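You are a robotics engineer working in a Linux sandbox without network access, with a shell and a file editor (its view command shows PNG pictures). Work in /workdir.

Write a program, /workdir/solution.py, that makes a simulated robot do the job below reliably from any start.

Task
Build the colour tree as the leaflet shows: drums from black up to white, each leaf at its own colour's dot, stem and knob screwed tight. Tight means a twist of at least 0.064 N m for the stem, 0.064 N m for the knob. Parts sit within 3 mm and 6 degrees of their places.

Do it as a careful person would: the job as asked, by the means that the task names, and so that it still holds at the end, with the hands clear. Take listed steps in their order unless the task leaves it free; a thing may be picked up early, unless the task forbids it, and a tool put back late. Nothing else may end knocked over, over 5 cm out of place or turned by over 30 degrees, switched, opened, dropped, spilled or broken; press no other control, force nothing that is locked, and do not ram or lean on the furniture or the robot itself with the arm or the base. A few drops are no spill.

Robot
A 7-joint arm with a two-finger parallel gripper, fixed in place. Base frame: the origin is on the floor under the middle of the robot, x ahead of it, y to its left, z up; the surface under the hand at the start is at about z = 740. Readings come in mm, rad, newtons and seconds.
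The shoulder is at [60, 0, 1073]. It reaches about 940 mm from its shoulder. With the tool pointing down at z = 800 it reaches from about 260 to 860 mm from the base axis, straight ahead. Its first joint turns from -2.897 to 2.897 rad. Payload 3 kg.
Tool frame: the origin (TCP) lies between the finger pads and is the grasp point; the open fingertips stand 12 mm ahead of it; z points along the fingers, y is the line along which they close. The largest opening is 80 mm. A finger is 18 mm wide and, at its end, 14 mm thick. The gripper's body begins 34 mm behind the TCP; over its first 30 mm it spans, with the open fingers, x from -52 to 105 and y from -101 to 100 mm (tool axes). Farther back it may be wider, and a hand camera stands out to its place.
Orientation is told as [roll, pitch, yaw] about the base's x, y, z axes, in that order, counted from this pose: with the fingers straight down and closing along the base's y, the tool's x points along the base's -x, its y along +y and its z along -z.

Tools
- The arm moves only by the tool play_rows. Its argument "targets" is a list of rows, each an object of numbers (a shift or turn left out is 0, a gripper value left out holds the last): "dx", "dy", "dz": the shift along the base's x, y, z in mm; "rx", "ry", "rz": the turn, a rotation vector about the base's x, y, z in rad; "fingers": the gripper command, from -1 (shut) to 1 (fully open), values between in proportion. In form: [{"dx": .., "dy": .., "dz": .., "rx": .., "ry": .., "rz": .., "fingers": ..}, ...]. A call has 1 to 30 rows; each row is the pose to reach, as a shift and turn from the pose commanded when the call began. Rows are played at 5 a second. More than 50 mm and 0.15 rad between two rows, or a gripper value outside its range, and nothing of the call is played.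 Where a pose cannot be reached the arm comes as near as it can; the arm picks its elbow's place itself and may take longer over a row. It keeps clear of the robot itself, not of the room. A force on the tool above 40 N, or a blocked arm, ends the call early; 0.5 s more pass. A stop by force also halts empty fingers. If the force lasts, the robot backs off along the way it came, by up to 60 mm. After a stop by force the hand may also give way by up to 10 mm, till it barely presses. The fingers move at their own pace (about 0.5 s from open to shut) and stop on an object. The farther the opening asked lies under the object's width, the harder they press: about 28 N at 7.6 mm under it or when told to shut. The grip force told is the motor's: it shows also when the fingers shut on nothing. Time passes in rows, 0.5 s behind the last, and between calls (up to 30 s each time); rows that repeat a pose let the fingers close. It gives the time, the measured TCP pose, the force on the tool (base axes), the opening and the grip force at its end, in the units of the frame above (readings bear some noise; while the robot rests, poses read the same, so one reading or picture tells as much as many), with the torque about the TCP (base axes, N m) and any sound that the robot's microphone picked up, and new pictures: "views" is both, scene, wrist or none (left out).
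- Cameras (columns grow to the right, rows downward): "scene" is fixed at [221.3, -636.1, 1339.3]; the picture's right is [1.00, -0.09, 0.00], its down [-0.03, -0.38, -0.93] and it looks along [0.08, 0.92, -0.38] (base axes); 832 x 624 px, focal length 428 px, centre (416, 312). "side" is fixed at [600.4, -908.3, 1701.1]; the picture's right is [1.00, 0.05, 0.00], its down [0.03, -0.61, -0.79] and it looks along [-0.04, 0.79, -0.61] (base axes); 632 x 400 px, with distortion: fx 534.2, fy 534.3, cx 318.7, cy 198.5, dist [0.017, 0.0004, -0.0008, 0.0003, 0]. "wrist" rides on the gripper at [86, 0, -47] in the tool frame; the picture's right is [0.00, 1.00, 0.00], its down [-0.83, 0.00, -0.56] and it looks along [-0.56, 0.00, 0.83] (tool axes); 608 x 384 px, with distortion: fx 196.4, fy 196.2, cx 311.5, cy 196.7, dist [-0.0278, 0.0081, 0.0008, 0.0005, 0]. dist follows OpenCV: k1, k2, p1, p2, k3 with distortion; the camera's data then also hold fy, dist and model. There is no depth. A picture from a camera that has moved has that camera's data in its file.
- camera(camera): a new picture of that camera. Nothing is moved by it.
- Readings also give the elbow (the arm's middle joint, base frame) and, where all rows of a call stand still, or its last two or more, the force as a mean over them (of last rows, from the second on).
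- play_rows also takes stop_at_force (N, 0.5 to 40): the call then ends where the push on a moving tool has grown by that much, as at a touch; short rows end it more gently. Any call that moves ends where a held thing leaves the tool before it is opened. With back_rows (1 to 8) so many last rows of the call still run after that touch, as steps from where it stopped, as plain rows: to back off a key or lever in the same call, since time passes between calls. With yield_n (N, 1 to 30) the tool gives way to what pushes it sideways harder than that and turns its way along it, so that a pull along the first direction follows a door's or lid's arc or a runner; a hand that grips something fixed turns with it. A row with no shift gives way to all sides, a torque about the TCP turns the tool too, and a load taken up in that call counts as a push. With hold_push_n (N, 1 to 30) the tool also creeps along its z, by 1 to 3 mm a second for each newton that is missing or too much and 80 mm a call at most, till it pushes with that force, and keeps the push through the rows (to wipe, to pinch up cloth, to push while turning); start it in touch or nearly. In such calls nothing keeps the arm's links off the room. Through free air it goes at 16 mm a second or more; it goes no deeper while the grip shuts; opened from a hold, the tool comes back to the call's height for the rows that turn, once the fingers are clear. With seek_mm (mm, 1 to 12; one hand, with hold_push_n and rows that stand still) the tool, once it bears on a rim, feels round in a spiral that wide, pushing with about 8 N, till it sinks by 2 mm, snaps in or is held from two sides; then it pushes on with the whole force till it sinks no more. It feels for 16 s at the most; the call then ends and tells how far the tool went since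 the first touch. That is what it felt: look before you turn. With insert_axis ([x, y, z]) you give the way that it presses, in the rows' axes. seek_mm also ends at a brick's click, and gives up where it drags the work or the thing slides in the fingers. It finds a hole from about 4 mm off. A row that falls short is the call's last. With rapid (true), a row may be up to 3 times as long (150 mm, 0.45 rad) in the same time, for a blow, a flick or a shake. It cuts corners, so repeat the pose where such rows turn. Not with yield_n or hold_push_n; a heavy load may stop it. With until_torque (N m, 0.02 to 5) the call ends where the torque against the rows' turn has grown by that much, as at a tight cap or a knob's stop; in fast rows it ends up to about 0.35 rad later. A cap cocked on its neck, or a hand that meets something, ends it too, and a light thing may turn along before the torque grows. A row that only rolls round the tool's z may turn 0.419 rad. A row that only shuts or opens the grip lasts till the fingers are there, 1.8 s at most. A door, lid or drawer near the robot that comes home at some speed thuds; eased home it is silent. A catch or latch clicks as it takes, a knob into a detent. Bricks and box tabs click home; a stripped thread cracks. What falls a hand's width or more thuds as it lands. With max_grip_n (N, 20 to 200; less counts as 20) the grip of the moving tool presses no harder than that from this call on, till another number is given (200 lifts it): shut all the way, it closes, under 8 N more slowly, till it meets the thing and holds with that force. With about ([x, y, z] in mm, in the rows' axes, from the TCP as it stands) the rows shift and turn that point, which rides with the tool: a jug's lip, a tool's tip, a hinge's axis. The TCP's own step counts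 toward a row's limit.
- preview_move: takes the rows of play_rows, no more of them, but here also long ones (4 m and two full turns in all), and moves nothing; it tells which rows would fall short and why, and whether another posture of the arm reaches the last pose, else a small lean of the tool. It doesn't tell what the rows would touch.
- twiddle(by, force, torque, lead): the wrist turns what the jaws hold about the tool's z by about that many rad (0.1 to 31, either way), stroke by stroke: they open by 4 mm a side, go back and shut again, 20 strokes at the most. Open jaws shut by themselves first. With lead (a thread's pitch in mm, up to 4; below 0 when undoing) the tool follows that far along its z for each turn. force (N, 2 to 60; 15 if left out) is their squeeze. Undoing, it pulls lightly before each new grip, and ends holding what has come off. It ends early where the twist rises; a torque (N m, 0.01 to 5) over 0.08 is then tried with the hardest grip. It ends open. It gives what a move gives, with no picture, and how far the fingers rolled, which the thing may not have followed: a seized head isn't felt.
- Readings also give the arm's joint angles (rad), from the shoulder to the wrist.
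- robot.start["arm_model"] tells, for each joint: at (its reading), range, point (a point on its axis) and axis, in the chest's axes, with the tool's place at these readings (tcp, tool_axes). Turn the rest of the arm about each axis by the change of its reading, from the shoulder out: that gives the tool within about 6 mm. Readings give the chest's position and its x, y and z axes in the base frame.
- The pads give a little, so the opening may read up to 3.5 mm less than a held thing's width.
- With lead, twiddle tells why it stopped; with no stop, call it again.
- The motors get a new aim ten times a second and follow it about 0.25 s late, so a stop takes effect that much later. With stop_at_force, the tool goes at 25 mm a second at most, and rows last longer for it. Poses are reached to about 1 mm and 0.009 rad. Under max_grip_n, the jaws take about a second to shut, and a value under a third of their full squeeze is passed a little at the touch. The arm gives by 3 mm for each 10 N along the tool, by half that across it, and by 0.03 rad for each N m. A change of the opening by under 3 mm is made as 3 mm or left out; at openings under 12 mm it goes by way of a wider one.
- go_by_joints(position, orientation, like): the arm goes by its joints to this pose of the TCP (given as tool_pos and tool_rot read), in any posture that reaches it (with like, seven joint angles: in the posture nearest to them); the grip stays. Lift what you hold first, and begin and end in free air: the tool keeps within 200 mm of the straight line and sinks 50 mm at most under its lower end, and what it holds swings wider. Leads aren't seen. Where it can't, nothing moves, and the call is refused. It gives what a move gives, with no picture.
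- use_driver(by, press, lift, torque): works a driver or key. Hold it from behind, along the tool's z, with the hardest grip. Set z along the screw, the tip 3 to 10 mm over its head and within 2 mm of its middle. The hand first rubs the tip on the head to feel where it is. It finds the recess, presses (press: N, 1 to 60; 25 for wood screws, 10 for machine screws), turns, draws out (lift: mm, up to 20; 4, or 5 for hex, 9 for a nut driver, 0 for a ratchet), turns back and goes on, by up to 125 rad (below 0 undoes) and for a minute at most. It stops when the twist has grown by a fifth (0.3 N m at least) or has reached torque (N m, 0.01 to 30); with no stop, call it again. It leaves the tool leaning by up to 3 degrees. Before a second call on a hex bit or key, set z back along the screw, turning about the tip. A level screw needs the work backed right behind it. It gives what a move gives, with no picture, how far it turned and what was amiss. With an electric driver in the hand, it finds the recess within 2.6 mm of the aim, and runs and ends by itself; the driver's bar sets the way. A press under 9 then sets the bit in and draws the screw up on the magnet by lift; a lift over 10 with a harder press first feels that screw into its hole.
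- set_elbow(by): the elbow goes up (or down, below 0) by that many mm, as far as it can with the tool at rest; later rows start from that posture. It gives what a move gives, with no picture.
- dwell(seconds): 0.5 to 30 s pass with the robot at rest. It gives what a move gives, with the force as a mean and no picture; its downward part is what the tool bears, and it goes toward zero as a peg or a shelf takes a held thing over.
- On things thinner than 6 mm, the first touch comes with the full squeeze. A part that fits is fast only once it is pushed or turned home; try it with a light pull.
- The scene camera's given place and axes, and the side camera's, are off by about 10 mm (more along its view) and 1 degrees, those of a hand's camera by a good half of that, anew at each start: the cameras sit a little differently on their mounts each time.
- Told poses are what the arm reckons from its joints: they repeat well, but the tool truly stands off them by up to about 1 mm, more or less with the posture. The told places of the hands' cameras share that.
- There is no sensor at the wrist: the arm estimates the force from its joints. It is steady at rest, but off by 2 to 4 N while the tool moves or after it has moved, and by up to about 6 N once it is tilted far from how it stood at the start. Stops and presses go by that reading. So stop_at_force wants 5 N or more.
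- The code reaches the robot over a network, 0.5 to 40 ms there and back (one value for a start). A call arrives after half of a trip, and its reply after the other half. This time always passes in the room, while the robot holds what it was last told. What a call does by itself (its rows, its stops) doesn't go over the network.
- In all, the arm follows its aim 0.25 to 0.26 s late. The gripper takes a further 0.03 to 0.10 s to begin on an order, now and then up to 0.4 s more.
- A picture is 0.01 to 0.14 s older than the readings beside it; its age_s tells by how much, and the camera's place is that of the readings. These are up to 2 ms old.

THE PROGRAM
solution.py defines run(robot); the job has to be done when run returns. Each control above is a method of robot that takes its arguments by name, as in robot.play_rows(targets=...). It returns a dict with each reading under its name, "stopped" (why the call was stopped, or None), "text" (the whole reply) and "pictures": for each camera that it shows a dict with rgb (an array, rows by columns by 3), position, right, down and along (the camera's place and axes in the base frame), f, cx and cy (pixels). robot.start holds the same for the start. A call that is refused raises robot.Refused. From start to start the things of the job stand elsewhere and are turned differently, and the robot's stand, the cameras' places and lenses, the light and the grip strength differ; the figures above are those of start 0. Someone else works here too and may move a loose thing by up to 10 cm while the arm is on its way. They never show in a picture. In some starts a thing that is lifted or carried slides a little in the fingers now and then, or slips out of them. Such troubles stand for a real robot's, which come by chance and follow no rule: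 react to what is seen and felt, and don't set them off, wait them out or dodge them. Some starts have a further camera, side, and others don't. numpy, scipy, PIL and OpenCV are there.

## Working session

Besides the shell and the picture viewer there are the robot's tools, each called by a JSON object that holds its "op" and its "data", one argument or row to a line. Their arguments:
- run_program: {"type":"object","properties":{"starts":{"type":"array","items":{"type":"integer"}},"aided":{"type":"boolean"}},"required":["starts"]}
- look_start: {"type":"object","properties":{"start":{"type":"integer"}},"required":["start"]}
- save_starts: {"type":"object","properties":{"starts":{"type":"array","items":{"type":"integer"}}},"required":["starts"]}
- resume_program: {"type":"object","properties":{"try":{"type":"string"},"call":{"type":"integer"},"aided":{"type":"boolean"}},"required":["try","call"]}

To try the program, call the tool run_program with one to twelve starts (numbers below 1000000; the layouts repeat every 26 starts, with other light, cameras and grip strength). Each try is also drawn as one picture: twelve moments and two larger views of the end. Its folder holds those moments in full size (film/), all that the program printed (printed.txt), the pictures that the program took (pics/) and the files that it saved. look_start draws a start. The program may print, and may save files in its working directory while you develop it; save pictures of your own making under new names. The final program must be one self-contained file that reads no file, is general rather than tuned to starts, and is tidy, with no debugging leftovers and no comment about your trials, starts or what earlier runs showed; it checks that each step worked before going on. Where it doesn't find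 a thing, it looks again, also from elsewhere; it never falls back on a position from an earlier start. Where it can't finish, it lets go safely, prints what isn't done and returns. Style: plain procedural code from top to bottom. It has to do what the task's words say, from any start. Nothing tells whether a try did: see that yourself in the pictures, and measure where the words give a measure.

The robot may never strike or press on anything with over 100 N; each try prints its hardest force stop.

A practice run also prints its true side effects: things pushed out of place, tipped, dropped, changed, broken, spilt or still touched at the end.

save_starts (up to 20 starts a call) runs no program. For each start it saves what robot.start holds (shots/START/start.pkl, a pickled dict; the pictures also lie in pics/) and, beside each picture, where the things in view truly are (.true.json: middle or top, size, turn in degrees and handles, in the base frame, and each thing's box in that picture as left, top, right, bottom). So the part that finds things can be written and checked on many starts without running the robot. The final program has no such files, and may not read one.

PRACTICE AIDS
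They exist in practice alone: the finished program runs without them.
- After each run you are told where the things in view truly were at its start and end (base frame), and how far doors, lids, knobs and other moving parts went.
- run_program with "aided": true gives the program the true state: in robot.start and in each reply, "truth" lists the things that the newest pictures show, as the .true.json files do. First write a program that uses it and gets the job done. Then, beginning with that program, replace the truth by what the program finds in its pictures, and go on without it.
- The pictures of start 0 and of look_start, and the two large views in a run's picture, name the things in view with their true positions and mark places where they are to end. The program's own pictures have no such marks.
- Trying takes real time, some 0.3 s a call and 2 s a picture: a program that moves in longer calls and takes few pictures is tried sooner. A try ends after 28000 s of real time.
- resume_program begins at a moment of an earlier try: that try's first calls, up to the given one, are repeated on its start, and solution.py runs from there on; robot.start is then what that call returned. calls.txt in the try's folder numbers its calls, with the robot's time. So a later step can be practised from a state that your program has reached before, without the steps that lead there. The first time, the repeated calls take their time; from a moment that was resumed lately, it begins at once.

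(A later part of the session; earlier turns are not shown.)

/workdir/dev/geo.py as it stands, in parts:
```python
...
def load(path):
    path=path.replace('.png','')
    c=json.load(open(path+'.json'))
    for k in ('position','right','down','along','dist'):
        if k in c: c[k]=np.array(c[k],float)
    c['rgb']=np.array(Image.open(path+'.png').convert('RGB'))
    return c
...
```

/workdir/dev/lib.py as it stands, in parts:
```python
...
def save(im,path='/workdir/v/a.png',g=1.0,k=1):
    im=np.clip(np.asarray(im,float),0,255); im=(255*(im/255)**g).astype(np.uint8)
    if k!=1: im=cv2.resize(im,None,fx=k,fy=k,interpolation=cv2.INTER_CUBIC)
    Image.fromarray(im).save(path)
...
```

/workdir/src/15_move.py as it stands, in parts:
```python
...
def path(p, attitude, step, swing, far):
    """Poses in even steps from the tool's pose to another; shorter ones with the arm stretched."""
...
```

```bash
cd /workdir && cat src/60_room.py src/70_rounds.py
```

```text
# ---------------------------------------------------------------- what stands where

def place_of(name):
    """Where a leaf belongs in the base."""
    angle = job.base[2] + DOT_ANGLES[list(DOTS).index(name)]
    return np.array([*(job.base[:2] + SLOT_START * heading(angle)[:2]), angle])


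def known_pose(name):
    return leaf_pose(place_of(name), SLOT_FLOOR) if name in job.done else leaf_pose(job.slots[name], RACK_FLOOR)


def grip_point(leaf, z=RACK_FLOOR + LEAF_GRIP):
    return at_height(leaf, z) + GRIP_OUT * heading(leaf[2])


def rack_of(name):
    """The names of the leaves that came in the same rack, with their slots counted from this one."""
    numbers = {other: slots_apart(job.home[name], job.home[other]) for other in job.home}
    return {other: number for other, number in numbers.items() if number is not None}


def disc(middle, radius):
    return np.concatenate([middle + r * heading(np.arange(0, 2 * np.pi, 5 / r)) for r in np.arange(radius, 1, -6)])


def obstacles(but=()):
    """Points on the tops of all that stands on the table, but the named things."""
    points = [disc(at_height(job.base, BASE_TOP), BASE_RADIUS + 2), job.leaflet]
    for name, foot in job.parts.items():
        if name == 'stem' or name not in (*but, *job.done):
            rings = SHAPES[KINDS[name]] + CIRCLES[KINDS[name]]
            points += [disc(foot + height * UP, radius) for radius, height in rings]
    if 'stem' not in but:
        points.append(disc(at_height(job.base if 'stem' in job.done else job.parts['stem'], STEM_TIP), 5.5))
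        points.append(disc(at_height(job.base, BASE_TOP + DRUM_HEIGHT * len(set(DRUMS) & set(job.done))), 20))
    for name, slot in job.slots.items():
        if name not in but or 'rack' not in but:
            points += [at_height(rack_slot(slot, side), RACK_TOP) + np.linspace(-8, 76, 15)[:, None] * heading(slot[2])
                       for side in np.linspace(-0.5, 0.5, 7)]
        if name in job.done or name not in but:
            tops = [(x, y, top) for left, _, right, top in leaf_boxes(name)[:4]
                    for x in np.arange(right, left - 1, -CELL / 4) for y in (-2, 2)]
            points.append(placed(known_pose(name), tops))
    return np.concatenate(points)


def room_without(but):
    """The obstacles as solid columns, in a form that tells the distance to the nearest."""
    tops = obstacles(but)
    layers = [tops - depth * UP for depth in np.arange(0, 150, 6)]
    return cKDTree(np.concatenate([layer[layer[:, 2] > TABLE] for layer in layers]))


def clearances(room, places, tools, opening):
    """For each pose, the least gaps that the fingers and the rest of the hand leave to the room."""
    fingers = [(x, side * (opening / 2 + out), z, radius) for side in (-1, 1) for x, out, z, radius in FINGER]
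    balls = np.array([*fingers, *HAND], float)
    middles = np.asarray(places)[:, None] + balls[:, :3] @ np.swapaxes(tools, 1, 2)
    gaps = np.minimum(room.query(middles, distance_upper_bound=100)[0], 100) - balls[:, 3]
    body = np.minimum(gaps, middles[..., 2] - balls[:, 3] - TABLE)
    return gaps[:, :len(fingers)].min(1), body[:, len(fingers):].min(1)


def table_edge():
    """The point of the table's front edge that is nearest to the robot, and the angle of the way into the table."""
    grid = level_grid(at_height(job.base, TABLE), 760, 3.0)
    taken = blurred(covered(job.views, grid), 1)
    angles, distances = azimuth(job.base) + np.arange(-0.8, 0.8, 0.004), np.arange(150, 560, 1.0)
    sides = heading(angles + np.pi / 2)[:, None] * np.linspace(-400, 400, 41)[:, None]
    lines = SHOULDER + (heading(angles)[:, None] * distances[:, None])[:, :, None] + sides[:, None]
    rise = gaussian_filter1d(sample(taken, (lines - grid[0, 0])[..., :2] / 3).mean(2), 3, order=1)
    angle, distance = np.unravel_index(rise.argmin(), rise.shape)
    return at_height(SHOULDER + distances[distance] * heading(angles[angle]), TABLE), angles[angle]


def roomiest_attitude(p, opening, but, pitches, blocked=(), drawbacks=lambda attitudes: 0):
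    """The attitude that leaves the hand most room at p, and that room. Upright is preferred."""
    options = np.array([(azimuth(p) + turn, pitch, 0) for pitch in pitches for turn in np.arange(-22, 26) * np.pi / 24])
    fingers, body = clearances(room_without(but), [p] * len(options), tool_axes(options), opening)
    gaps = np.minimum(fingers + 6, body)
    spare = np.minimum(spare_room(p, tool_axes(options)), spare_room(at_height(p, CLEAR), tool_axes(options)))
    yaw, pitch = options.T[:2]
    merit = (np.minimum(gaps, 18) + 3 * np.minimum(spare, 0) - 12 * np.abs(pitch) - 3 * (pitch != 0)
             - np.abs(wrap(yaw - azimuth(p) - 0.4)) - 25 * sum(np.abs(wrap(yaw - other[0])) < 0.2 for other in blocked))
    best = (merit - drawbacks(options)).argmax()
    trace('attitude', options[best], gaps[best], spare[best])
    return options[best], min(gaps[best], spare[best] + SPARE)


def take_stock(views=(), but=None):
    """Looks over the table and notes where the parts that are still needed stand."""
    views = list(views) + survey()
    names = [name for name in KINDS if name not in job.done or name == 'stem']
    job.parts.update(find_round_parts(views, names))
    names = [name for name in LEAVES if name not in job.done and name != but]
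    leaves = find_leaves(views, names) if names else {}
    job.home = {**leaves, **job.home}
    for name, leaf in leaves.items():
        move_rack(name, leaf)
    job.slots.update(leaves)
    job.views, job.leaflet = views, find_leaflet(views)
    trace('stock', job.parts, job.slots)


# ---------------------------------------------------------------- handling the round parts

def holding(width):
    return max(width - 4, 1) < job.opening < min(width + 3.5, 1.4 * width)


def sight_round(name, view, reach):
    """Corrects a round part's place from a close view; tells whether it is there."""
    foot, score = fit_round([view], job.parts[name], KINDS[name], reach)
    foot, score = fit_round([view], foot, KINDS[name], 2.4)
    trace('sight', name, foot, foot - job.parts[name], score)
    if score > 0.14:
        job.parts[name] = foot
    return score > 0.14


def pick_round(name):
    """Takes a round part off the table; job.held is then its foot in the tool's frame."""
    height, width = GRIPS[KINDS[name]]
    pitches, blocked = [0.0] if name == 'stem' else PITCHES, []
    for attempt in range(6):
        if attempt or name not in job.parts:
            recover_round(name)
        if name not in job.parts:
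            continue
        if attempt and name == 'stem' and pick_loose_stem():
            return
        attitude = roomiest_attitude(job.parts[name] + height * UP, width + 11, [name], pitches, blocked)[0]
        if not sight_round(name, look_from(at_height(job.parts[name], CLEAR), attitude, clear=CLEAR, opening=80), 9.0):
            continue
        move(job.parts[name] + (height + 36) * UP, attitude, step=30, rest=2, opening=width + 22, picture=True)
        view = snapshot()
        if not sight_round(name, view, 4.0):
            continue
        if name == 'knob' and shows_hole(view, job.parts[name]):
            stand_up(name, (job.parts[name] + BULKS[name][1] / 2 * UP, -UP), [])
            continue
        grip = job.parts[name] + (height + 4 * abs(attitude[1])) * UP
        move(grip + 26 * UP, attitude, opening=width + 11)
        if move(grip, attitude, step=5, rest=2, stop_at_force=8):
            blocked.append(attitude)
        else:
            set_fingers(0)
        foot = job.parts[name] + (name == 'stem') * HOLDER_FLOOR * UP
        job.held, job.pitch = (foot - job.tcp) @ job.tool * [1, 0, 1], attitude[1]
        trace('held', name, job.held, job.opening)
        if holding(width):
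            move(job.tcp + 25 * UP, attitude, step=8)
            move(at_height(job.tcp, HIGH - 40 if name == 'stem' else CLEAR), attitude)
        if holding(width):
            return
        let_go(width + 22)
    raise Stuck(f'the {name} could not be picked up')


def check_base(view):
    """Makes sure of the base's pose, and looks for it anew if it isn't where it was."""
    if update_base(view):
        return True
    score, base = search_base(view, job.base, 150, job.base[2])
    if score > 1.2:
        job.base, base = base, job.base
        if update_base(view):
            return True
        job.base = base
    return False


def over_middle(z, attitude, x=0.0, y=0.0, tilt=0.0):
    """The tool's pose that has the held part's foot at height z, so far off the base's middle."""
    along, across = heading(attitude[0]), heading(attitude[0] + np.pi / 2)
    tool = turned(-tilt * along) @ tool_axes(attitude)
    return at_height(job.base, z) + x * along + y * across - tool @ job.held, tool


def foot_in_hand():
    return job.tcp + job.tool @ job.held


def sight_held_round(name, view):
    """Measures how far along the finger pads the foot of a round part lies."""
    foot = view.tcp + view.tool @ job.held
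    if name == 'stem':
        seen, score = fit_stem_end(view, foot)
    else:
        seen, score = fit_round([view], fit_round([view], foot, KINDS[name], 6.0)[0], KINDS[name], 1.6)
    trace('in hand', name, (seen - view.tcp) @ view.tool, job.held, score)
    back = np.cross(view.tool[:, 1], -UP)
    shift = (seen - foot) @ back
    if KINDS[name] in ('drum', 'crown'):  # with their sides hidden they look a little too far off
        shift += 1.3 - np.clip((shift + 1.3) / 2, -1, 1)
    if score > 0.1:
        job.held = job.held + shift * back @ view.tool


def thread_on(name, rim, through, bottom):
    """Lowers the held part onto the base's axis from above rim, to bottom at most.

    The part first touches rim off its middle, which tells whether it has slid in the fingers.
    It is on once its foot gets below the height through. Where it bears on an edge before that,
    it is tilted and swept across till its low side catches, and then righted.
    """
    width, way = GRIPS[KINDS[name]][1], 1 if name == 'stem' else -1
    attitude = roomiest_attitude(over_middle(bottom, job.attitude)[0], width + 12, [name, 'stem'], [job.pitch])[0]
    if travel(over_middle(rim + 22, attitude)[0], attitude, max(job.tcp[2], CLEAR + 10)):
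        return False
    for x in (0, 0, 1.5, -1.5, 3, -3):
        go(over_middle(rim + 20, attitude), step=10, rest=2, picture=True)
        if not holding(width):
            return False
        view = snapshot()
        check_base(view)
        go(over_middle(rim + 16, attitude, 0, 10), step=10)
        if go(over_middle(rim - 6, attitude, 0, 10), step=4, stop_at_force=6) and holding(width):
            trace('slid', name, foot_in_hand()[2] - rim)
            job.held = job.held + (rim - foot_in_hand()[2]) * UP @ job.tool
        go(over_middle(rim + 4, attitude, 0, 10), step=5)
        if name != 'stem':
            sight_held_round(name, view)
        for sweep in range(3):
            if name == 'stem':  # each touch may have swung it
                go(over_middle(rim + 4, attitude, 0, 10), step=5, picture=True)
                sight_held_round(name, snapshot())
                attitude[1] = -np.arctan2(job.held[0], job.held[2])
            if name == 'stem' or not sweep:
                go(over_middle(rim + 4, attitude, x), step=5, rest=1)
            if sweep:
                play([over_middle(z + up, attitude, x, way * y, tilt) for y, up, tilt in SWEEP])
            go(over_middle(bottom, attitude, x), step=3, stop_at_force=6)
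            z = foot_in_hand()[2]
            trace('felt', name, x, z, job.reply['ft_force'], bool(job.reply['stopped']))
            if z < through or not holding(width):
                return holding(width)
    return False


def let_go(opening):
    set_fingers(opening)
    move(job.tcp + 20 * UP, step=10)
    move(at_height(job.tcp, max(CLEAR, job.tcp[2])))


def screw_tight(name):
    """Turns the held part till it bears the tightening twist, which must come at the end of its thread."""
    rolled = 0.0
    for _ in range(5):
        note(job.robot.twiddle(by=31, force=20, torque=TWIST, lead=1.0))
        brief('twiddle')
        rolled += job.reply['fingers rolled']
        if job.opening < 1:
            let_go(40)
            return False
        if 'rose to the torque' in job.reply['text']:
            let_go(job.opening + 10)
            if rolled < np.pi * THREAD_TURNS[name]:
                raise Stuck(f'the {name} jammed on its thread')
            return True
    raise Stuck(f'the {name} turns without getting tight')


def set_down(name, pitch, height):
    """Sets the held round part on a free spot, which it touches with the fingers at about that height."""
    handy = SHOULDER + 520 * heading(azimuth(job.tcp))
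    spot = min(resting_places(name, False)[0], key=lambda spot: apart(spot, handy))
    attitude = roomiest_attitude(spot + height * UP, 50, [name], [pitch])[0]
    travel(spot + (height + 25) * UP, attitude)
    move(spot + (height - 12) * UP, attitude, step=3, stop_at_force=6)
    job.parts[name] = spot
    let_go(job.opening + 20)


def fit_stem(name):
    pick_round('stem')
    if not thread_on('stem', BASE_TOP, BASE_TOP - 5, BASE_TOP - 12):
        return False
    usual = (GRIPS['holder'][0] - HOLDER_FLOOR) * UP
    if np.linalg.norm(job.held - usual) > 5:  # it is held aslant or has slid, and is taken anew
        p = at_height(job.base, foot_in_hand()[2]) + usual
        set_fingers(22)
        move(p, (job.attitude[0], 0, 0), step=5, rest=1)
    return screw_tight('stem')


def rim_step(view, middle, radius):
    """How much the colour changes across the far side of a level ring round the stem."""
    ways = heading(np.arctan2(*(middle - view.place)[1::-1]) + np.r_[-1.2:-0.45:0.1, 0.5:1.25:0.1])
    inside, outside = (np.log(colours_at(view, middle + (radius + out) * ways) + 12) for out in (-3, 3))
    return np.median(np.linalg.norm(inside - outside, axis=1))


def tops_the_stack(name):
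    """Whether a drum's or the crown's rim shows at its own height, and more clearly than a drum's height lower."""
    radius, length = BULKS[KINDS[name]]
    top = at_height(job.base, length + (STACK_TOP if name == 'crown' else BASE_TOP + DRUM_HEIGHT * DRUMS.index(name)))
    excess = 0.0
    for yaw in azimuth(top) + np.array([0.9, -0.7]):
        view = look_from(at_height(top - 70 * heading(yaw), CLEAR + 10), (yaw, 0, 0), clear=CLEAR, opening=80)
        excess += rim_step(view, top, radius) - rim_step(view, top - DRUM_HEIGHT * UP, radius)
    trace('placed', name, excess)
    return excess > {'crown': 0.8, DRUMS[0]: 0.3}.get(name, 0.05)


def fit_on_stem(name):
    """Slides a drum or the crown onto the stem."""
    pick_round(name)
    through, bottom = (STACK_TOP + 4, STACK_TOP - 3) if name == 'crown' else (STEM_SHOULDER - 8, STEM_TIP - 48)
    if thread_on(name, STEM_TIP, through, bottom):
        let_go(job.opening + 10)
    elif holding(GRIPS[KINDS[name]][1]):
        return False
    return tops_the_stack(name)


def fit_knob(name):
    pick_round('knob')
    if job.pitch:
        set_down('knob', job.pitch, job.held[2])
        pick_round('knob')
    return thread_on('knob', STEM_TIP, STEM_TIP - 2, STEM_SHOULDER) and screw_tight('knob')
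```

```bash
cd /workdir && cat src/75_strays.py src/90_main.py dev/dbg.py
```

```text
# ---------------------------------------------------------------- picking up a fallen round part
# Its pose is the middle of its bulk and its axis.

def round_evidence(view, kind):
    """For each pixel, from -1 to 1, how well its tint suits a round part of that kind."""
    ratio = np.log((blurred(view.rgb, 0.7) + 4) / (job.table_colour + 4))
    off = np.linalg.norm(ratio[..., 1:] - ratio[..., :1] - TINTS[kind], axis=2)
    return np.clip(2 - off / 0.15, -1, 1).astype(np.float32)


def taken_by_others(name, points):
    """Which points lie over another round part or over the base's axis."""
    others = [(foot, max(SHAPES[KINDS[other]])[0]) for other, foot in job.parts.items()
              if other != name and (other == 'stem' or other not in job.done)]
    others.append((job.base, 19.8 if DRUMS[0] in job.done else 5.5))
    return np.any([np.linalg.norm((points - foot)[..., :2], axis=-1) < radius + 7 for foot, radius in others], 0)


def tinted_places(views, name):
    """Places where a small thing shows in a round part's tint, the likeliest first."""
    grid = level_grid(at_height(job.base, TABLE), 700, 4.0) + np.array([12, 38, 146])[:, None, None, None] * UP
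    total, count = 0.0, 0.3
    for view in views:
        seen = in_sight(view, grid) * np.minimum(1, (400 / np.linalg.norm(grid - view.place, axis=-1)) ** 4)
        total, count = total + seen * sample(round_evidence(view, KINDS[name]), project(view, grid)), count + seen
    radius, volume = BULKS[KINDS[name]][0], []
    for layer in np.where(taken_by_others(name, grid[0]), -0.8, total / count).astype(np.float32):
        around = [shifted(layer, *way[:2] * (radius + 28) / 4) for way in heading(np.arange(16) * np.pi / 8)]
        volume.append(blurred(layer, radius / 8) - np.sort(around, 0)[6:13].mean(0))
    volume = np.array(volume)
    peaks = volume == cv2.dilate(volume.max(0), np.ones((17, 17)))
    trace('tinted', np.sort(volume[peaks])[::-1][:5])
    return grid[peaks][np.argsort(-volume[peaks])[:4]]


def fit_loose_round(views, name, middle):
    """The pose near middle in which a round part best fits the views, and how clearly its outline shows."""
    radius, length = BULKS[KINDS[name]]
    angles = np.radians([0, 0, 0, 0, 25, 50, 77, 103, 130, 155])
    ends = np.r_[-1, -0.4, 0.4, np.ones(7)]
    shape = np.c_[radius * np.cos(angles), radius * np.sin(angles), ends * length / 2]
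    shape = np.concatenate([shape, -shape])
    layered = [np.dstack([round_evidence(view, KINDS[name]), np.log(view.rgb + 12)]) for view in views]

    def cost(trials, blur=1.0):
        axis = trials[:, 3:] / np.linalg.norm(trials[:, 3:], axis=1, keepdims=True)
        bottom = trials[:, 2] - np.abs(axis[:, 2]) * length / 2 - np.hypot(*axis.T[:2]) * radius
        astray = taken_by_others(name, trials[:, :3]) | (np.linalg.norm(trials[:, :3] - middle, axis=1) > 50)
        total = astray + 0.1 * np.maximum(TABLE - 2 - bottom, 0)
        for view, image in zip(views, layered):
            ray = view.place - trials[:, :3]
            facing = axis * np.sign(dot(axis, ray))[:, None]
            side = np.cross(ray, facing)
            side /= np.linalg.norm(side, axis=1, keepdims=True)
            rim = shape @ np.stack([side, np.cross(side, facing), facing], 1)
            inside, outside = (sample(image, project(view, trials[:, None, :3] + rim * (1 + out * blur / radius)))
                               for out in (-2, 2))
            step = np.linalg.norm((inside - outside)[..., 1:], axis=2)
            total = total + ((outside - inside)[..., 0] - 2 * step / (step + 0.25)).mean(1) / len(views) / 4
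        return total

    chance, spread = np.random.default_rng(1), np.array([5, 5, 5, 0.25, 0.25, 0.25])
    trials = np.c_[middle + chance.normal(size=(6000, 3)) * 16, Rotation.random(6000, 1).as_matrix()[:, 0]]
    first = evolve(lambda rows: cost(rows, 3.0), trials, spread, 8)
    fits = np.array([evolve(cost, np.tile([*first[:3], *axis], (30, 1)), 0.7 * spread, 20)
                     for axis in (UP, *heading(np.arange(3) * np.pi / 3))])
    best = fits[cost(fits).argmin()]
    trace('fits', -cost(fits))
    return (best[:3], best[3:] / np.linalg.norm(best[3:]) * np.sign(best[5])), -cost(best[None])[0]


def knob_outline(view, poses):
    """For each of many poses, points on the knob's outline in a view, and the outward way at each."""
    axis = poses[:, 3:] / np.linalg.norm(poses[:, 3:], axis=1, keepdims=True)
    distance = np.linalg.norm(view.place - poses[:, :3], axis=1, keepdims=True)
    ray = (view.place - poses[:, :3]) / distance
    side = np.cross(ray, axis)
    side /= np.linalg.norm(side, axis=1, keepdims=True)
    up, ways = np.cross(side, ray), heading(np.arange(24) * np.pi / 12)
    toward, rising = dot(axis, ray)[:, None], dot(axis, up)[:, None]
    extent = np.max([(height * rising * ways[:, 1] + radius * np.hypot(ways[:, 0], toward * ways[:, 1]))
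                     / (1 - height * toward / distance) for radius, height in KNOB_PROFILE], 0)
    reach = (extent[:, None] / np.maximum(ways @ ways.T, 1e-3)).min(2)
    outward = ways[:, :1] * side[:, None] + ways[:, 1:2] * up[:, None]
    return poses[:, None, :3] + reach[..., None] * outward, outward


def fit_loose_knob(views, name, middle):
    """Refines that fit for the knob, whose outline also tells its top from its foot when it lies on its side."""
    def cost(poses):
        total = 0.0
        for view in views:
            rim, outward = knob_outline(view, poses)
            inside, outside = (colours_at(view, rim + out * outward) for out in (-1.2, 1.2))
            step = np.linalg.norm(inside - outside, axis=2)
            total = total - (step / (step + job.table_colour.mean())).mean(1) / len(views)
        return total

    (middle, _), clearness = fit_loose_round(views, name, middle)
    fits = np.array([evolve(cost, np.tile([*middle, *axis], (30, 1)), np.repeat([2, 0.25], 3), 18)
                     for axis in (UP, -UP, *heading(np.arange(6) * np.pi / 3))])
    best = fits[cost(fits).argmin()]
    axis = best[3:] / np.linalg.norm(best[3:])
    return (best[:3], -axis if axis[2] < -0.8 else axis), 0.62 * (clearness - cost(best[None])[0])


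def find_loose_round(name):
    """Looks at the likely places from all round; gives the pose in which the part shows most clearly, or None."""
    best, places = (0.44, None), list(tinted_places(job.views, name))
    if name in job.parts and covered(job.views, job.parts[name][None] + 10 * UP)[0] > 0.4:
        places.insert(0, job.parts[name] + 10 * UP)
    fit = fit_loose_knob if name == 'knob' else fit_loose_round
    for middle in places:
        pose, clearness = fit(look_all_round(middle), name, middle)
        trace('loose', name, pose[0], 'tilt', np.degrees(np.arccos(pose[1][2])), clearness)
        best = max(best, (clearness, pose), key=lambda option: option[0])
        if best[0] > 0.5:
            break
    return best[1]


def righting_pitch(name, axis, attitudes):
    """The pitch for setting down a round part that is gripped at such attitudes, and the tilt that it then keeps."""
    period = np.pi if name in DRUMS else 2 * np.pi
    upright = attitudes[..., 1] - np.arctan2(heading(attitudes[..., 0]) @ axis, axis[2])
    upright = upright - period * np.round((upright - 0.27) / period)
    pitch = np.clip(upright, -0.4, 0.95)
    return pitch, upright - pitch


def stand_up(name, pose, blocked):
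    """Takes a round part from wherever it lies, and sets it on the table as nearly upright as the hand can.

    If there is no room beside it, it is taken by its ends and only moved to a free spot.
    """
    (middle, axis), (height, width), length = pose, GRIPS[KINDS[name]], BULKS[KINDS[name]][1]

    def by_sides(attitudes):
        tilt = np.abs(righting_pitch(name, axis, attitudes)[1])
        return 300 * np.abs(tool_axes(attitudes)[:, :, 1] @ axis) + 20 * np.digitize(tilt, (0.65, 1.85))

    def by_ends(attitudes):
        return 300 * np.linalg.norm(np.cross(tool_axes(attitudes)[:, :, 1], axis), axis=1)

    grip = middle + (height - length / 2) * axis * np.sign(axis[2]) * (abs(axis[2]) > 0.7)
    attitude, gap = roomiest_attitude(grip, width + 14, [name], PITCHES, blocked, by_sides)
    pitch = righting_pitch(name, axis, attitude)[0]
    if name != 'crown' and abs(axis[2]) < 0.3:
        endwise, room = roomiest_attitude(grip, length + 14, [name], PITCHES, blocked, by_ends)
        if gap - 4 * len(blocked) < min(room - 2, 5):
            attitude, gap, width, pitch = endwise, room, length, 0.0
    if gap < -6:
        raise Stuck(f'the {name} lies where the hand cannot get at it')
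    travel(grip + 45 * UP, attitude, opening=width + 14)
    move(grip, attitude, step=4, rest=2, stop_at_force=7)
    if job.tcp[2] < grip[2] + 5:
        set_fingers(0)
    trace('gripped', job.tcp - grip, job.opening, width, attitude, gap, pitch)
    if holding(width):
        move(job.tcp + 25 * UP, attitude, step=8)
        set_down(name, pitch, height + 6)
        blocked.clear()
    else:
        let_go(width + 14)
        blocked.append(attitude)


def recover_round(name):
    """Finds a round part that is not where it stood, and has it stand on the table."""
    blocked = []
    for _ in range(6):
        take_stock()
        if name == 'stem' or name in DRUMS and name not in job.parts:
            return
        pose = find_loose_round(name)
        if pose is None:
            raise Stuck(f'the {name} was not found')
        job.parts[name] = at_height(pose[0], TABLE)
        if pose[1][2] > 0.8 and pose[0][2] < TABLE + BULKS[KINDS[name]][1] / 2 + 8:
            return
        stand_up(name, pose, blocked)
    raise Stuck(f'the {name} could not be stood up')


# ---------------------------------------------------------------- the job

def put_back():
    """Sets a part that is still held down on the table, or the stem in its holder."""
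    if job.reply['grip_force'] < 5 or job.opening < 1:
        return
    if job.part in LEAVES:
        lay_leaf_down(job.part)
    elif job.part == 'stem':
        p = job.parts['stem'] + HOLDER_FLOOR * UP - job.tool @ job.held
        travel(p + 30 * UP, job.attitude)
        move(p - 2 * UP, step=3, stop_at_force=6)
        let_go(job.opening + 12)
    else:
        set_down(job.part, job.pitch, job.held[2])


def install(name):
    fit = fit_leaf_in_base if name in LEAVES else {'stem': fit_stem, 'knob': fit_knob}.get(name, fit_on_stem)
    job.part = name
    trace('=====', name, job.reply['time_s']); job.now = name; dump_state('state_%s.pkl' % name)
    for _ in range(3):
        if fit(name):
            job.done.append(name)
            return
        put_back()
        if name == 'knob':  # at a glance it looks alike whichever way it lies
            recover_round(name)
    raise Stuck(f"the {name}{' leaf' * (name in LEAVES)} could not be fitted")


def missing_leaves():
    """Goes round the tree; a leaf that is missing from it no longer counts as done."""
    trace('=====', 'check', job.reply['time_s']); job.now = 'check'; dump_state('state_check.pkl')
    missing = [name for name in DOTS if not stands_upright(name)]
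    job.done = [name for name in job.done if name not in missing]
    return missing


def plant_leaves():
    """Fits the leaves, and those again that have come out in the meantime."""
    for _ in range(3):
        for name in LEAVES:
            if name not in job.done:
                install(name)
        if not missing_leaves():
            return
    raise Stuck('the leaves do not stay in')


def withdraw():
    """Puts down whatever is still held, and takes the hand clear of the table."""
    try:
        put_back()
    except Exception as trouble:
        print(f'Could not put the part back: {trouble}.')
        move(at_height(job.tcp, TABLE + 15), step=4, stop_at_force=6)
        let_go(min(80, job.opening + 12))
    move(at_height(job.tcp, max(HIGH, job.tcp[2])), far=True)


def run(robot):
    job.robot, job.mount, job.part = robot, np.zeros(7), None
    job.parts, job.lights, job.slots, job.home, job.done = {}, {}, {}, {}, []
    note(robot.start)
    try:
        take_stock(find_base())
        job.first_views = job.views
        for name in ('stem', *DRUMS):
            install(name)
        plant_leaves()
        install('crown')
        install('knob')
        missing_leaves()
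    except Exception as trouble:
        print(f'Stopped: {trouble}.')
        import traceback; trace(traceback.format_exc())
    withdraw()
    left = [name for name in ('stem', *DRUMS, *LEAVES, 'crown', 'knob') if name not in job.done]
    print('Not done: ' + ', '.join(left) if left else 'The colour tree is built.')


import pickle as _pk
np.set_printoptions(suppress=True, linewidth=200)
_log=open('log.txt','w')
def trace(*a):
    _log.write(' '.join(str(np.round(x,3) if isinstance(x,(np.ndarray,float,np.floating)) else x) for x in a)+'\n'); _log.flush()
_n=[0]
def keep(view):
    _n[0]+=1
    d=dict(vars(view)); d['rgb']=view.rgb.astype(np.uint8); d['truth']=job.reply.get('truth'); d['mount']=job.mount; d['base']=getattr(job,'base',None)
    _pk.dump(d,open('view%03d.pkl'%_n[0],'wb')); trace('view',_n[0])
    for t in d['truth'] or []:
        if t['name'].replace(' colour leaf','').replace(' disc','')==getattr(job,'now',None):
            q=(np.array(t['centre'])-view.tcp)@view.tool
            if 'leaf' in t['name']: q=q+[68-t['size'][0]/2,0,66.5]
            trace('true',job.now,t['centre'],np.round(q,1),'tilt',t['tilt'],'yaw',t['yaw'],t['foot_top_z'])
def dump_state(name='state.pkl'):
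    _pk.dump({k:v for k,v in vars(job).items() if k not in ('robot','reply') and (k!='views' or getattr(job,'_dumped',None) is not v) and k!='_dumped'},open(name,'wb')); job._dumped=job.views
def load_state(path,robot):
    vars(job).update(_pk.load(open(path,'rb'))); job.robot=robot; note(robot.start)
def brief(tag):
    t=[l for l in job.reply['text'].split('\n') if not l.startswith(('chest','elbow','joint','pictures','tool_rot'))]
    trace(tag,'|','; '.join(t))

def over(name,h,lat=0,rad=0):
    a=job.base[2]+DOT_ANGLES[list(DOTS).index(name)]
    p=at_height(job.base,BASE_TOP+128+h)+(SLOT_START+34+rad)*heading(a)+lat*heading(a+np.pi/2)
    return p,within_wrist_range((a+np.pi,0,0),p)
def foot(name,x=0):
    p,a=over(name,0); F=np.array([heading(a[0]+np.pi),heading(a[0]-np.pi/2),UP])
    return F@(job.tcp+job.tool@[x,0,128]-(p-128*UP))
def tr(name):
    for t in job.reply.get('truth') or []:
        if t['name'].startswith(name): return t
def say(tag,name='light blue'):
    snapshot(); t=tr(name); print(tag, t and (t['centre'],t['tilt'],t['yaw'],t['foot_top_z']), 'open',job.opening,'tcp',job.tcp,'att',job.attitude.round(3))
    return t
def resume(robot):
    vars(job).update(_pk.loads(STATE)); job.robot=robot; note(robot.start)
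```

```bash
cd /workdir && cat > dev/pics.py <<'E'
import sys,glob,os
from PIL import Image, ImageDraw
run=sys.argv[1]; lo=int(sys.argv[2]); hi=int(sys.argv[3]); cols=int(sys.argv[4]) if len(sys.argv)>4 else 4; sc=float(sys.argv[5]) if len(sys.argv)>5 else 0.66
fs=[f for f in sorted(glob.glob(f'/workdir/runs/{run}/pics/*_wrist.png'),key=lambda f:int(os.path.basename(f).split('_')[0])) if lo<=int(os.path.basename(f).split('_')[0])<=hi]
w,h=int(608*sc),int(384*sc)
S=Image.new('RGB',(w*cols,h*((len(fs)+cols-1)//cols)))
for i,f in enumerate(fs):
    im=Image.open(f).convert('RGB').resize((w,h),Image.LANCZOS).point(lambda v:255*(v/255)**0.75)
    ImageDraw.Draw(im).text((3,3),os.path.basename(f).split('_')[0],fill=(255,255,0))
    S.paste(im,((i%cols)*w,(i//cols)*h))
S.save('/workdir/v/a.png'); print(len(fs))
E
python3 dev/pics.py 060_start138 640 722 4 0.66
```

```text
24
```

View /workdir/v/a.png

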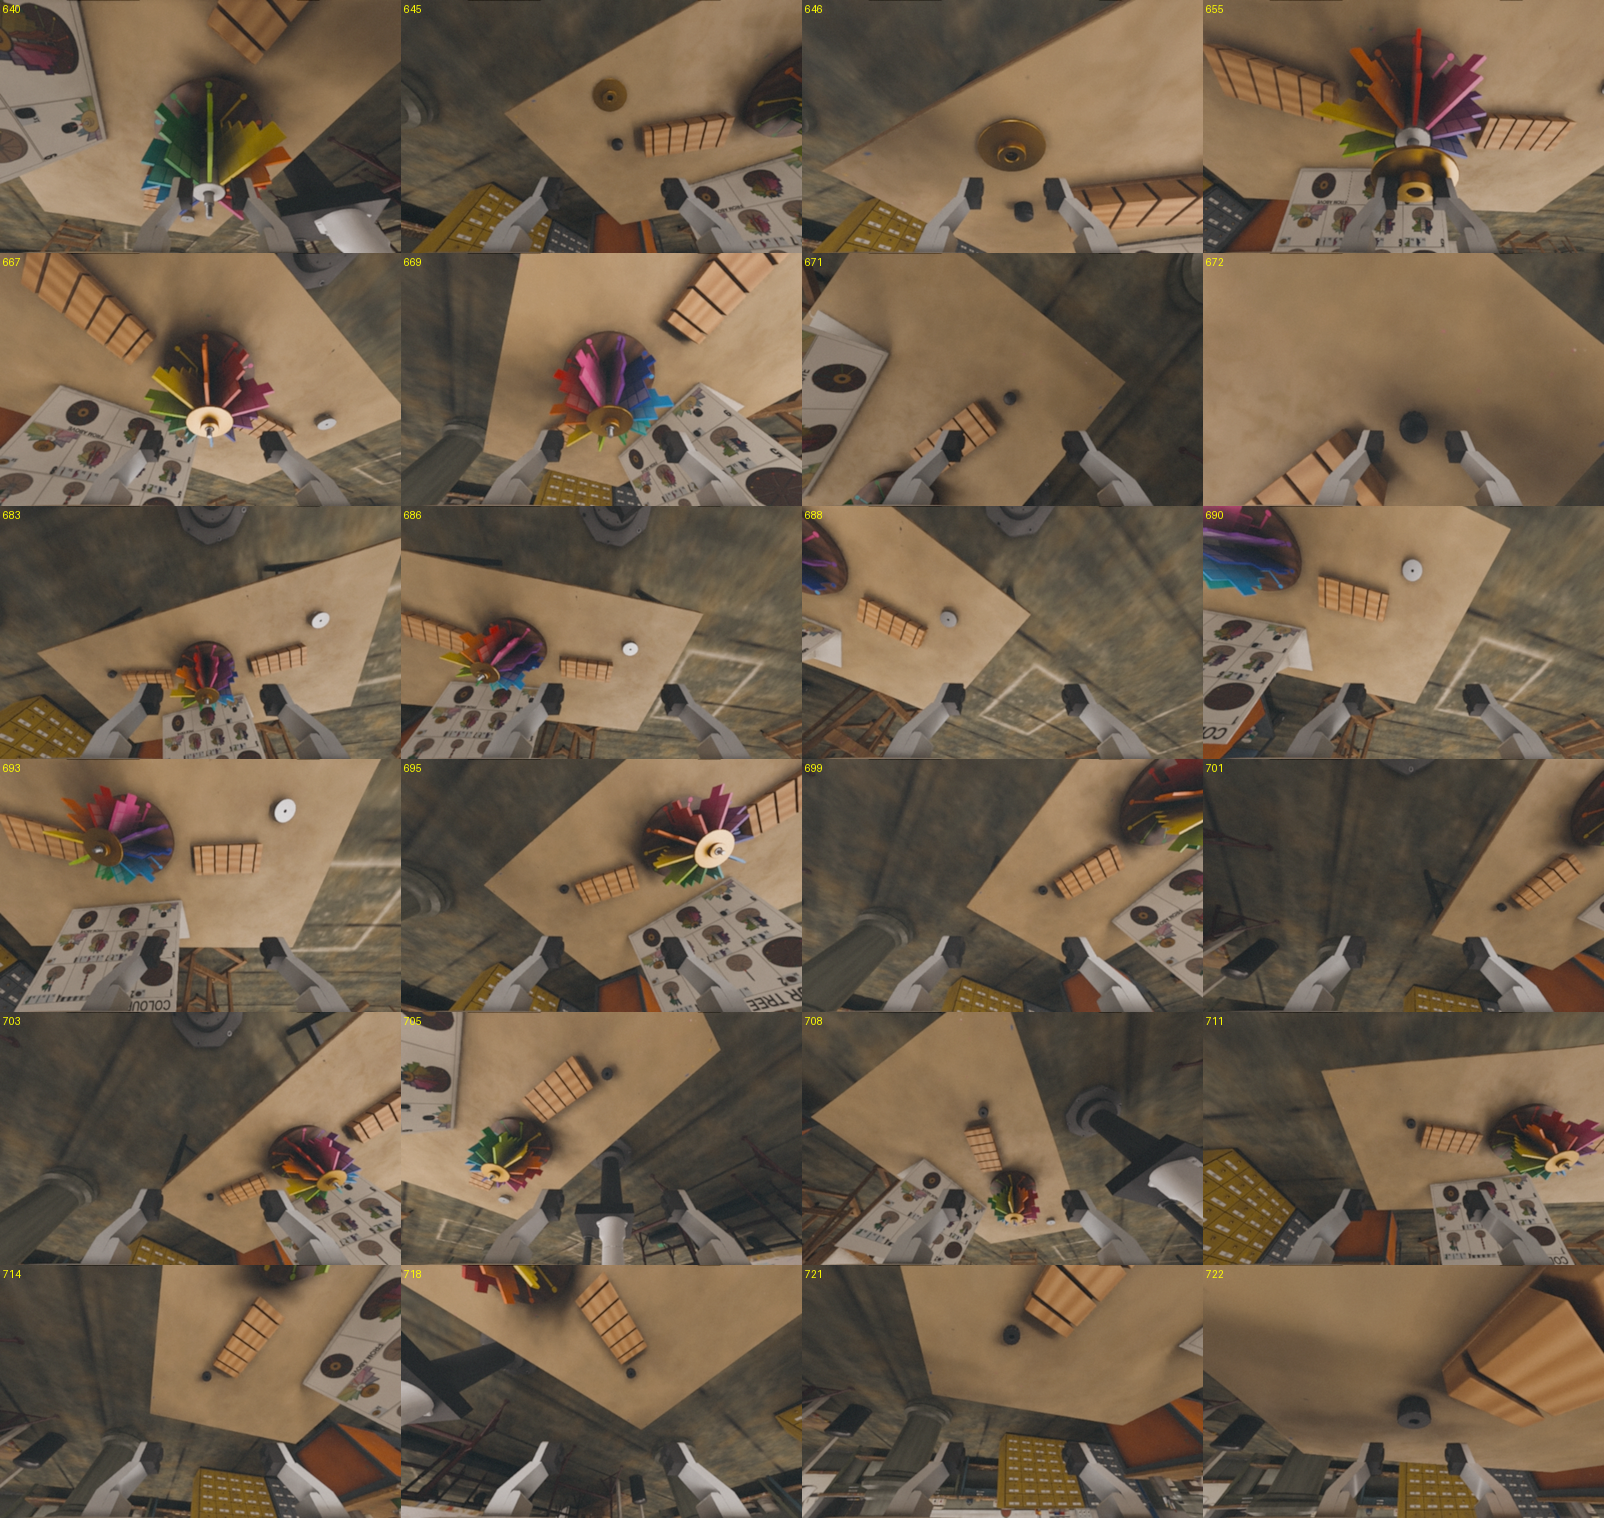

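```bash
cd /workdir && awk '$1>=620 && $1<=720' runs/060_start138/calls.txt | awk '{printf "%s:%s:%s ", $1,$2,substr($4,1,2)}'; echo; python3 - <<'E'
import json
for n in (671,672,683,721,722,726,744,746,748,750,753,756,760,762,766,767,807,808,812):
    try:
        j=json.load(open(f'/workdir/runs/060_start138/pics/{n}_wrist.json'))
        print(n,{k:j[k] for k in j if k in('position','along','time_s')})
    except Exception as e: print(n,e)
E
python3 dev/pics.py 060_start138 722 812 5 0.5
```

```text
620:1105.2:pl 621:1106.3:pl 622:1112.5:pl 623:1113.8:pl 624:1116.8:pl 625:1118.0:pl 626:1120.1:pl 627:1121.3:pl 628:1122.6:pl 629:1124.2:pl 630:1125.3:pl 631:1126.5:pl 632:1127.4:pl 633:1129.0:pl 634:1133.9:pl 635:1135.0:pl 636:1137.4:pl 637:1139.6:go 638:1140.8:pl 639:1142.5:pl 640:1143.7:pl 641:1146.2:pl 642:1148.3:pl 643:1150.8:pl 644:1152.9:pl 645:1156.5:pl 646:1157.8:pl 647:1159.6:pl 648:1160.7:pl 649:1162.1:go 650:1164.2:pl 651:1166.1:pl 652:1167.3:pl 653:1169.2:pl 654:1170.3:pl 655:1182.1:pl 656:1184.0:pl 657:1190.6:pl 658:1193.8:pl 659:1195.7:pl 660:1202.3:pl 661:1204.0:pl 662:1205.6:pl 663:1210.6:pl 664:1211.9:pl 665:1217.9:pl 666:1219.6:pl 667:1221.0:go 668:1223.2:pl 669:1232.8:pl 670:1235.5:pl 671:1236.8:pl 672:1240.2:pl 673:1244.2:pl 674:1247.5:pl 675:1249.0:go 676:1250.1:pl 677:1251.8:pl 678:1252.9:pl 679:1254.8:pl 680:1256.3:go 681:1257.5:pl 682:1259.2:pl 683:1260.2:pl 684:1261.5:go 685:1262.9:pl 686:1264.6:pl 687:1266.0:pl 688:1269.5:pl 689:1271.2:pl 690:1272.6:go 691:1273.9:pl 692:1275.8:pl 693:1277.2:pl 694:1278.9:pl 695:1280.1:pl 696:1281.9:pl 697:1283.0:pl 698:1295.8:pl 699:1297.7:pl 700:1304.3:pl 701:1307.5:pl 702:1309.6:pl 703:1316.2:pl 704:1318.3:pl 705:1319.9:pl 706:1324.9:pl 707:1325.8:pl 708:1327.2:go 709:1328.8:pl 710:1334.7:pl 711:1336.7:pl 712:1347.1:pl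 713:1349.8:pl 714:1351.2:pl 715:1354.5:pl 716:1358.5:pl 717:1361.8:pl 718:1363.0:pl 719:1365.3:pl 720:1367.6:go 
671 {'position': [962.0, -4.8, 1039.0], 'along': [-0.0573, 0.0078, -0.9984]}
672 {'position': [963.6, -4.6, 876.0], 'along': [-0.0574, 0.0077, -0.9984]}
683 {'position': [379.8, 167.8, 1131.9], 'along': [0.4018, 0.2123, -0.8908]}
721 {'position': [792.7, 48.9, 976.6], 'along': [0.6602, -0.3816, -0.6469]}
722 {'position': [794.0, 49.0, 814.0], 'along': [0.6606, -0.381, -0.6469]}
726 {'position': [379.4, 168.8, 1131.6], 'along': [0.4085, 0.2093, -0.8885]}
744 {'position': [664.3, -84.1, 1131.7], 'along': [0.4544, -0.0599, -0.8888]}
746 {'position': [498.6, -194.4, 1131.7], 'along': [0.4173, -0.1875, -0.8893]}
748 {'position': [420.7, -5.2, 1131.1], 'along': [0.4593, -0.0135, -0.8882]}
750 {'position': [904.6, -4.7, 1122.5], 'along': [-0.5606, 0.0228, -0.8278]}
753 {'position': [845.4, -155.4, 1121.3], 'along': [-0.1881, 0.5316, -0.8259]}
756 {'position': [743.1, -111.6, 1121.6], 'along': [0.4291, 0.3644, -0.8265]}
760 {'position': [723.2, 86.3, 1121.6], 'along': [0.4953, -0.27, -0.8257]}
762 {'position': [826.2, 168.2, 1121.6], 'along': [-0.0748, -0.5572, -0.8271]}
766 {'position': [792.7, 48.6, 977.4], 'along': [0.6586, -0.3814, -0.6487]}
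767 {'position': [793.6, 48.8, 814.3], 'along': [0.6586, -0.3815, -0.6486]}
807 {'position': [792.6, 49.5, 977.2], 'along': [0.66, -0.3786, -0.6489]}
808 {'position': [794.3, 48.4, 814.6], 'along': [0.66, -0.3786, -0.6489]}
812 {'position': [378.8, 167.7, 1130.7], 'along': [0.4091, 0.2122, -0.8875]}
34
```

View /workdir/v/a.png

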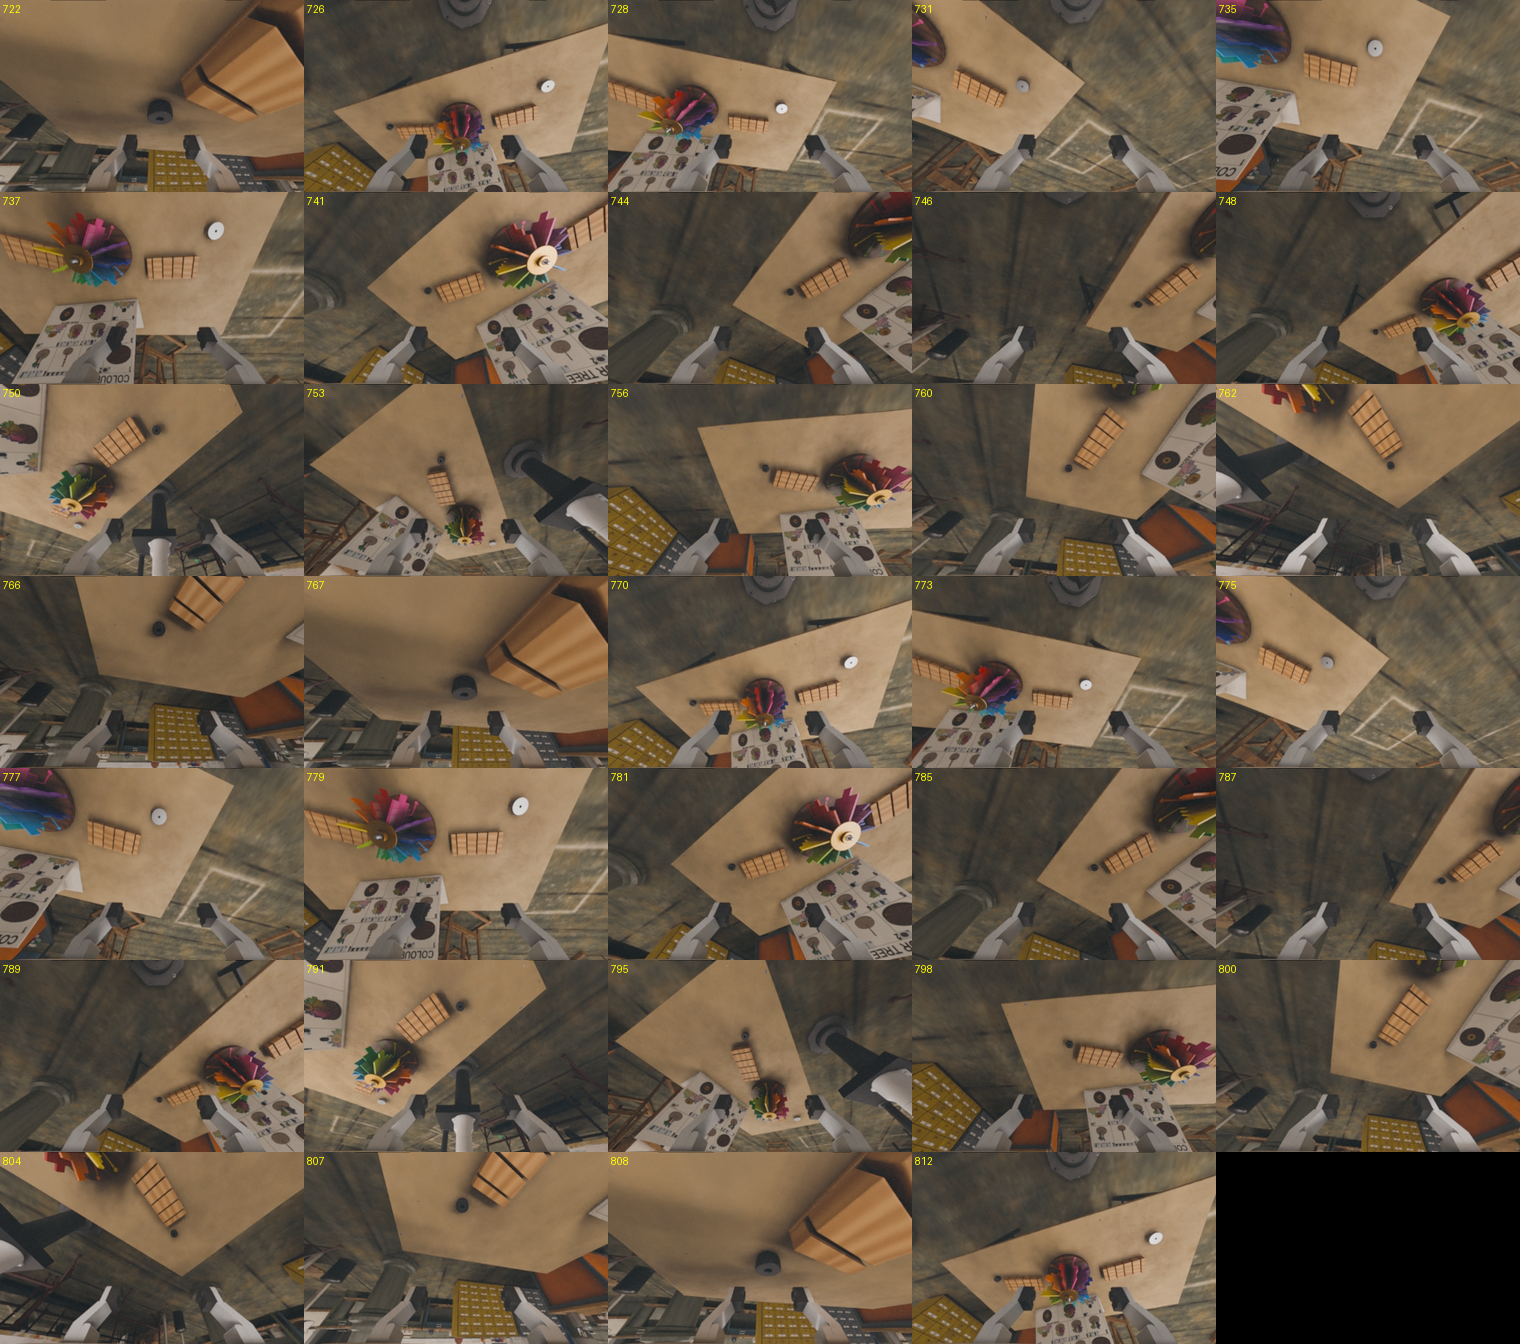

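```bash
cd /workdir && cat dev/flip.py | head -50; cat dev/slips.py; grep -n "def shows_hole" -A8 solution.py; sed -n '/^def outline/,/^def unlike_table/p' solution.py; ls runs/060_start142/pics | grep png | awk -F_ '$1>540{printf "%s ",$1}'; python3 dev/pics.py 060_start142 596 640 5 0.5
```

```text
FLIP=slice(0,1)
import glob,re,collections
C=collections.Counter(); N=collections.Counter(); L=collections.Counter(); S=collections.defaultdict(list)
seen=set()
for f in sorted(glob.glob('runs/0[1-9]*/log.txt')):
    now=None; first=False
    for l in open(f):
        if l.startswith('====='):
            now=re.sub(r' [\d.]+$','',l[6:].strip()); k='drum' if 'drum' in now else now if now in('stem','knob','crown') else 'leaf'; N[k]+=1; first=True
        elif now and l.startswith('slid '):
            v=float(l.split()[-1])
            if v>2.5 and first: S[k].append((round(v),f[5:-8]))
            first=False
        elif now and 'left the tool' in l: L[k]+=1
print(N,L)
for k,v in S.items(): print(k,len(v),v[-14:])
742:def shows_hole(view, foot):
743-    """Whether the knob at foot stands upside down, so that its hole makes a dark spot on its upper end."""
744-    grey = blurred(np.log(colours_at(view, level_grid(foot + 23 * UP, 14, 0.5)).mean(2) + 4), 2)
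745-    around = np.min([shifted(grey, *way[:2] * 14) for way in heading(np.arange(8) * np.pi / 4)], 0)
746-    return (around - grey)[20:37, 20:37].max() > 0.12
747-
748-
749-def fit_stem_end(view, end):
750-    """Where the lower end of the held stem is, near end, from the half of its outline that shows."""
def outline(view, foot, rings, ways):
    """Points of the outline of an upright round part, for level directions ways."""
    eye = camera_pose(view)[0]
    radius, height = np.array(rings, float).T
    scale = 1 / np.maximum(eye[2] - foot[2] - height, 1)
    ring = ((((foot - eye) @ ways.T)[:, None] + radius) * scale).argmax(1)
    return foot + ways * radius[ring, None] + UP * height[ring, None]


def edge_strength(view, points, ways, ticks):
    """How sharply the colour changes at each tick along a line through each point, from 0 to 1."""
    lines = colours_at(view, points[:, None] + ticks[:, None] * ways[:, None])
    pixel = np.linalg.norm(points.mean(0) - view.place) / view.focal[0] / (ticks[1] - ticks[0])
    slope = np.linalg.norm(gaussian_filter1d(lines, 0.5 * pixel, axis=1, order=1), axis=2) * pixel
    return slope / (slope + 0.3 * job.table_colour.mean())


def best_shift(strength, ticks, ways, reach):
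    """The level shift that lays an outline on the strongest edges, and their mean strength."""
    shift, rows = np.zeros(3), np.arange(len(ways))
    for half, step in ((reach, 0.8), (0.8, 0.1)):
        shifts = level_grid(shift, half, step).reshape(-1, 3)
        columns = (shifts @ ways.T - ticks[0]) / (ticks[1] - ticks[0])
        score = map_coordinates(strength, [np.broadcast_to(rows, columns.shape), columns], order=1).mean(1)
        shift = shifts[score.argmax()]
    return shift, score.max()


def fit_round(views, foot, kind, reach):
    """Where a round part of that kind stands near foot, and how well its outline stands out."""
    ring = heading(np.arange(40) * np.pi / 20)
    ticks = np.arange(-1.5 * reach - 6, 1.5 * reach + 6, 0.25)
    circles = [foot + radius * ring + height * UP for radius, height in CIRCLES[kind] if radius > reach]
    strength, ways, rim = [], [], []
    for view in views:
        for k, points in enumerate([outline(view, foot, SHAPES[kind], ring)] + circles):
            seen = in_sight(view, points)
            if seen.sum() >= 16:
                strength.append(edge_strength(view, points[seen], ring[seen], ticks))
                ways.append(ring[seen])
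                rim += [k == 0] * seen.sum()
    if not any(rim):
        return foot, 0.0
    strength, ways = np.concatenate(strength), np.concatenate(ways)
    shift = best_shift(strength, ticks, ways, reach)[0]
    rows, columns = np.arange(len(ways)), (ways @ shift - ticks[0]) / 0.25
    on, outside = (map_coordinates(strength, [rows, columns + out], order=1) for out in (0, 20))
    return foot + shift, max((on - outside)[rim].mean(), (on - outside).mean())


def unlike_table(view):
541 545 546 556 560 563 568 569 580 583 585 587 589 591 595 598 600 605 608 610 614 616 620 623 626 631 635 640 642 644 646 648 651 653 656 660 664 13
```

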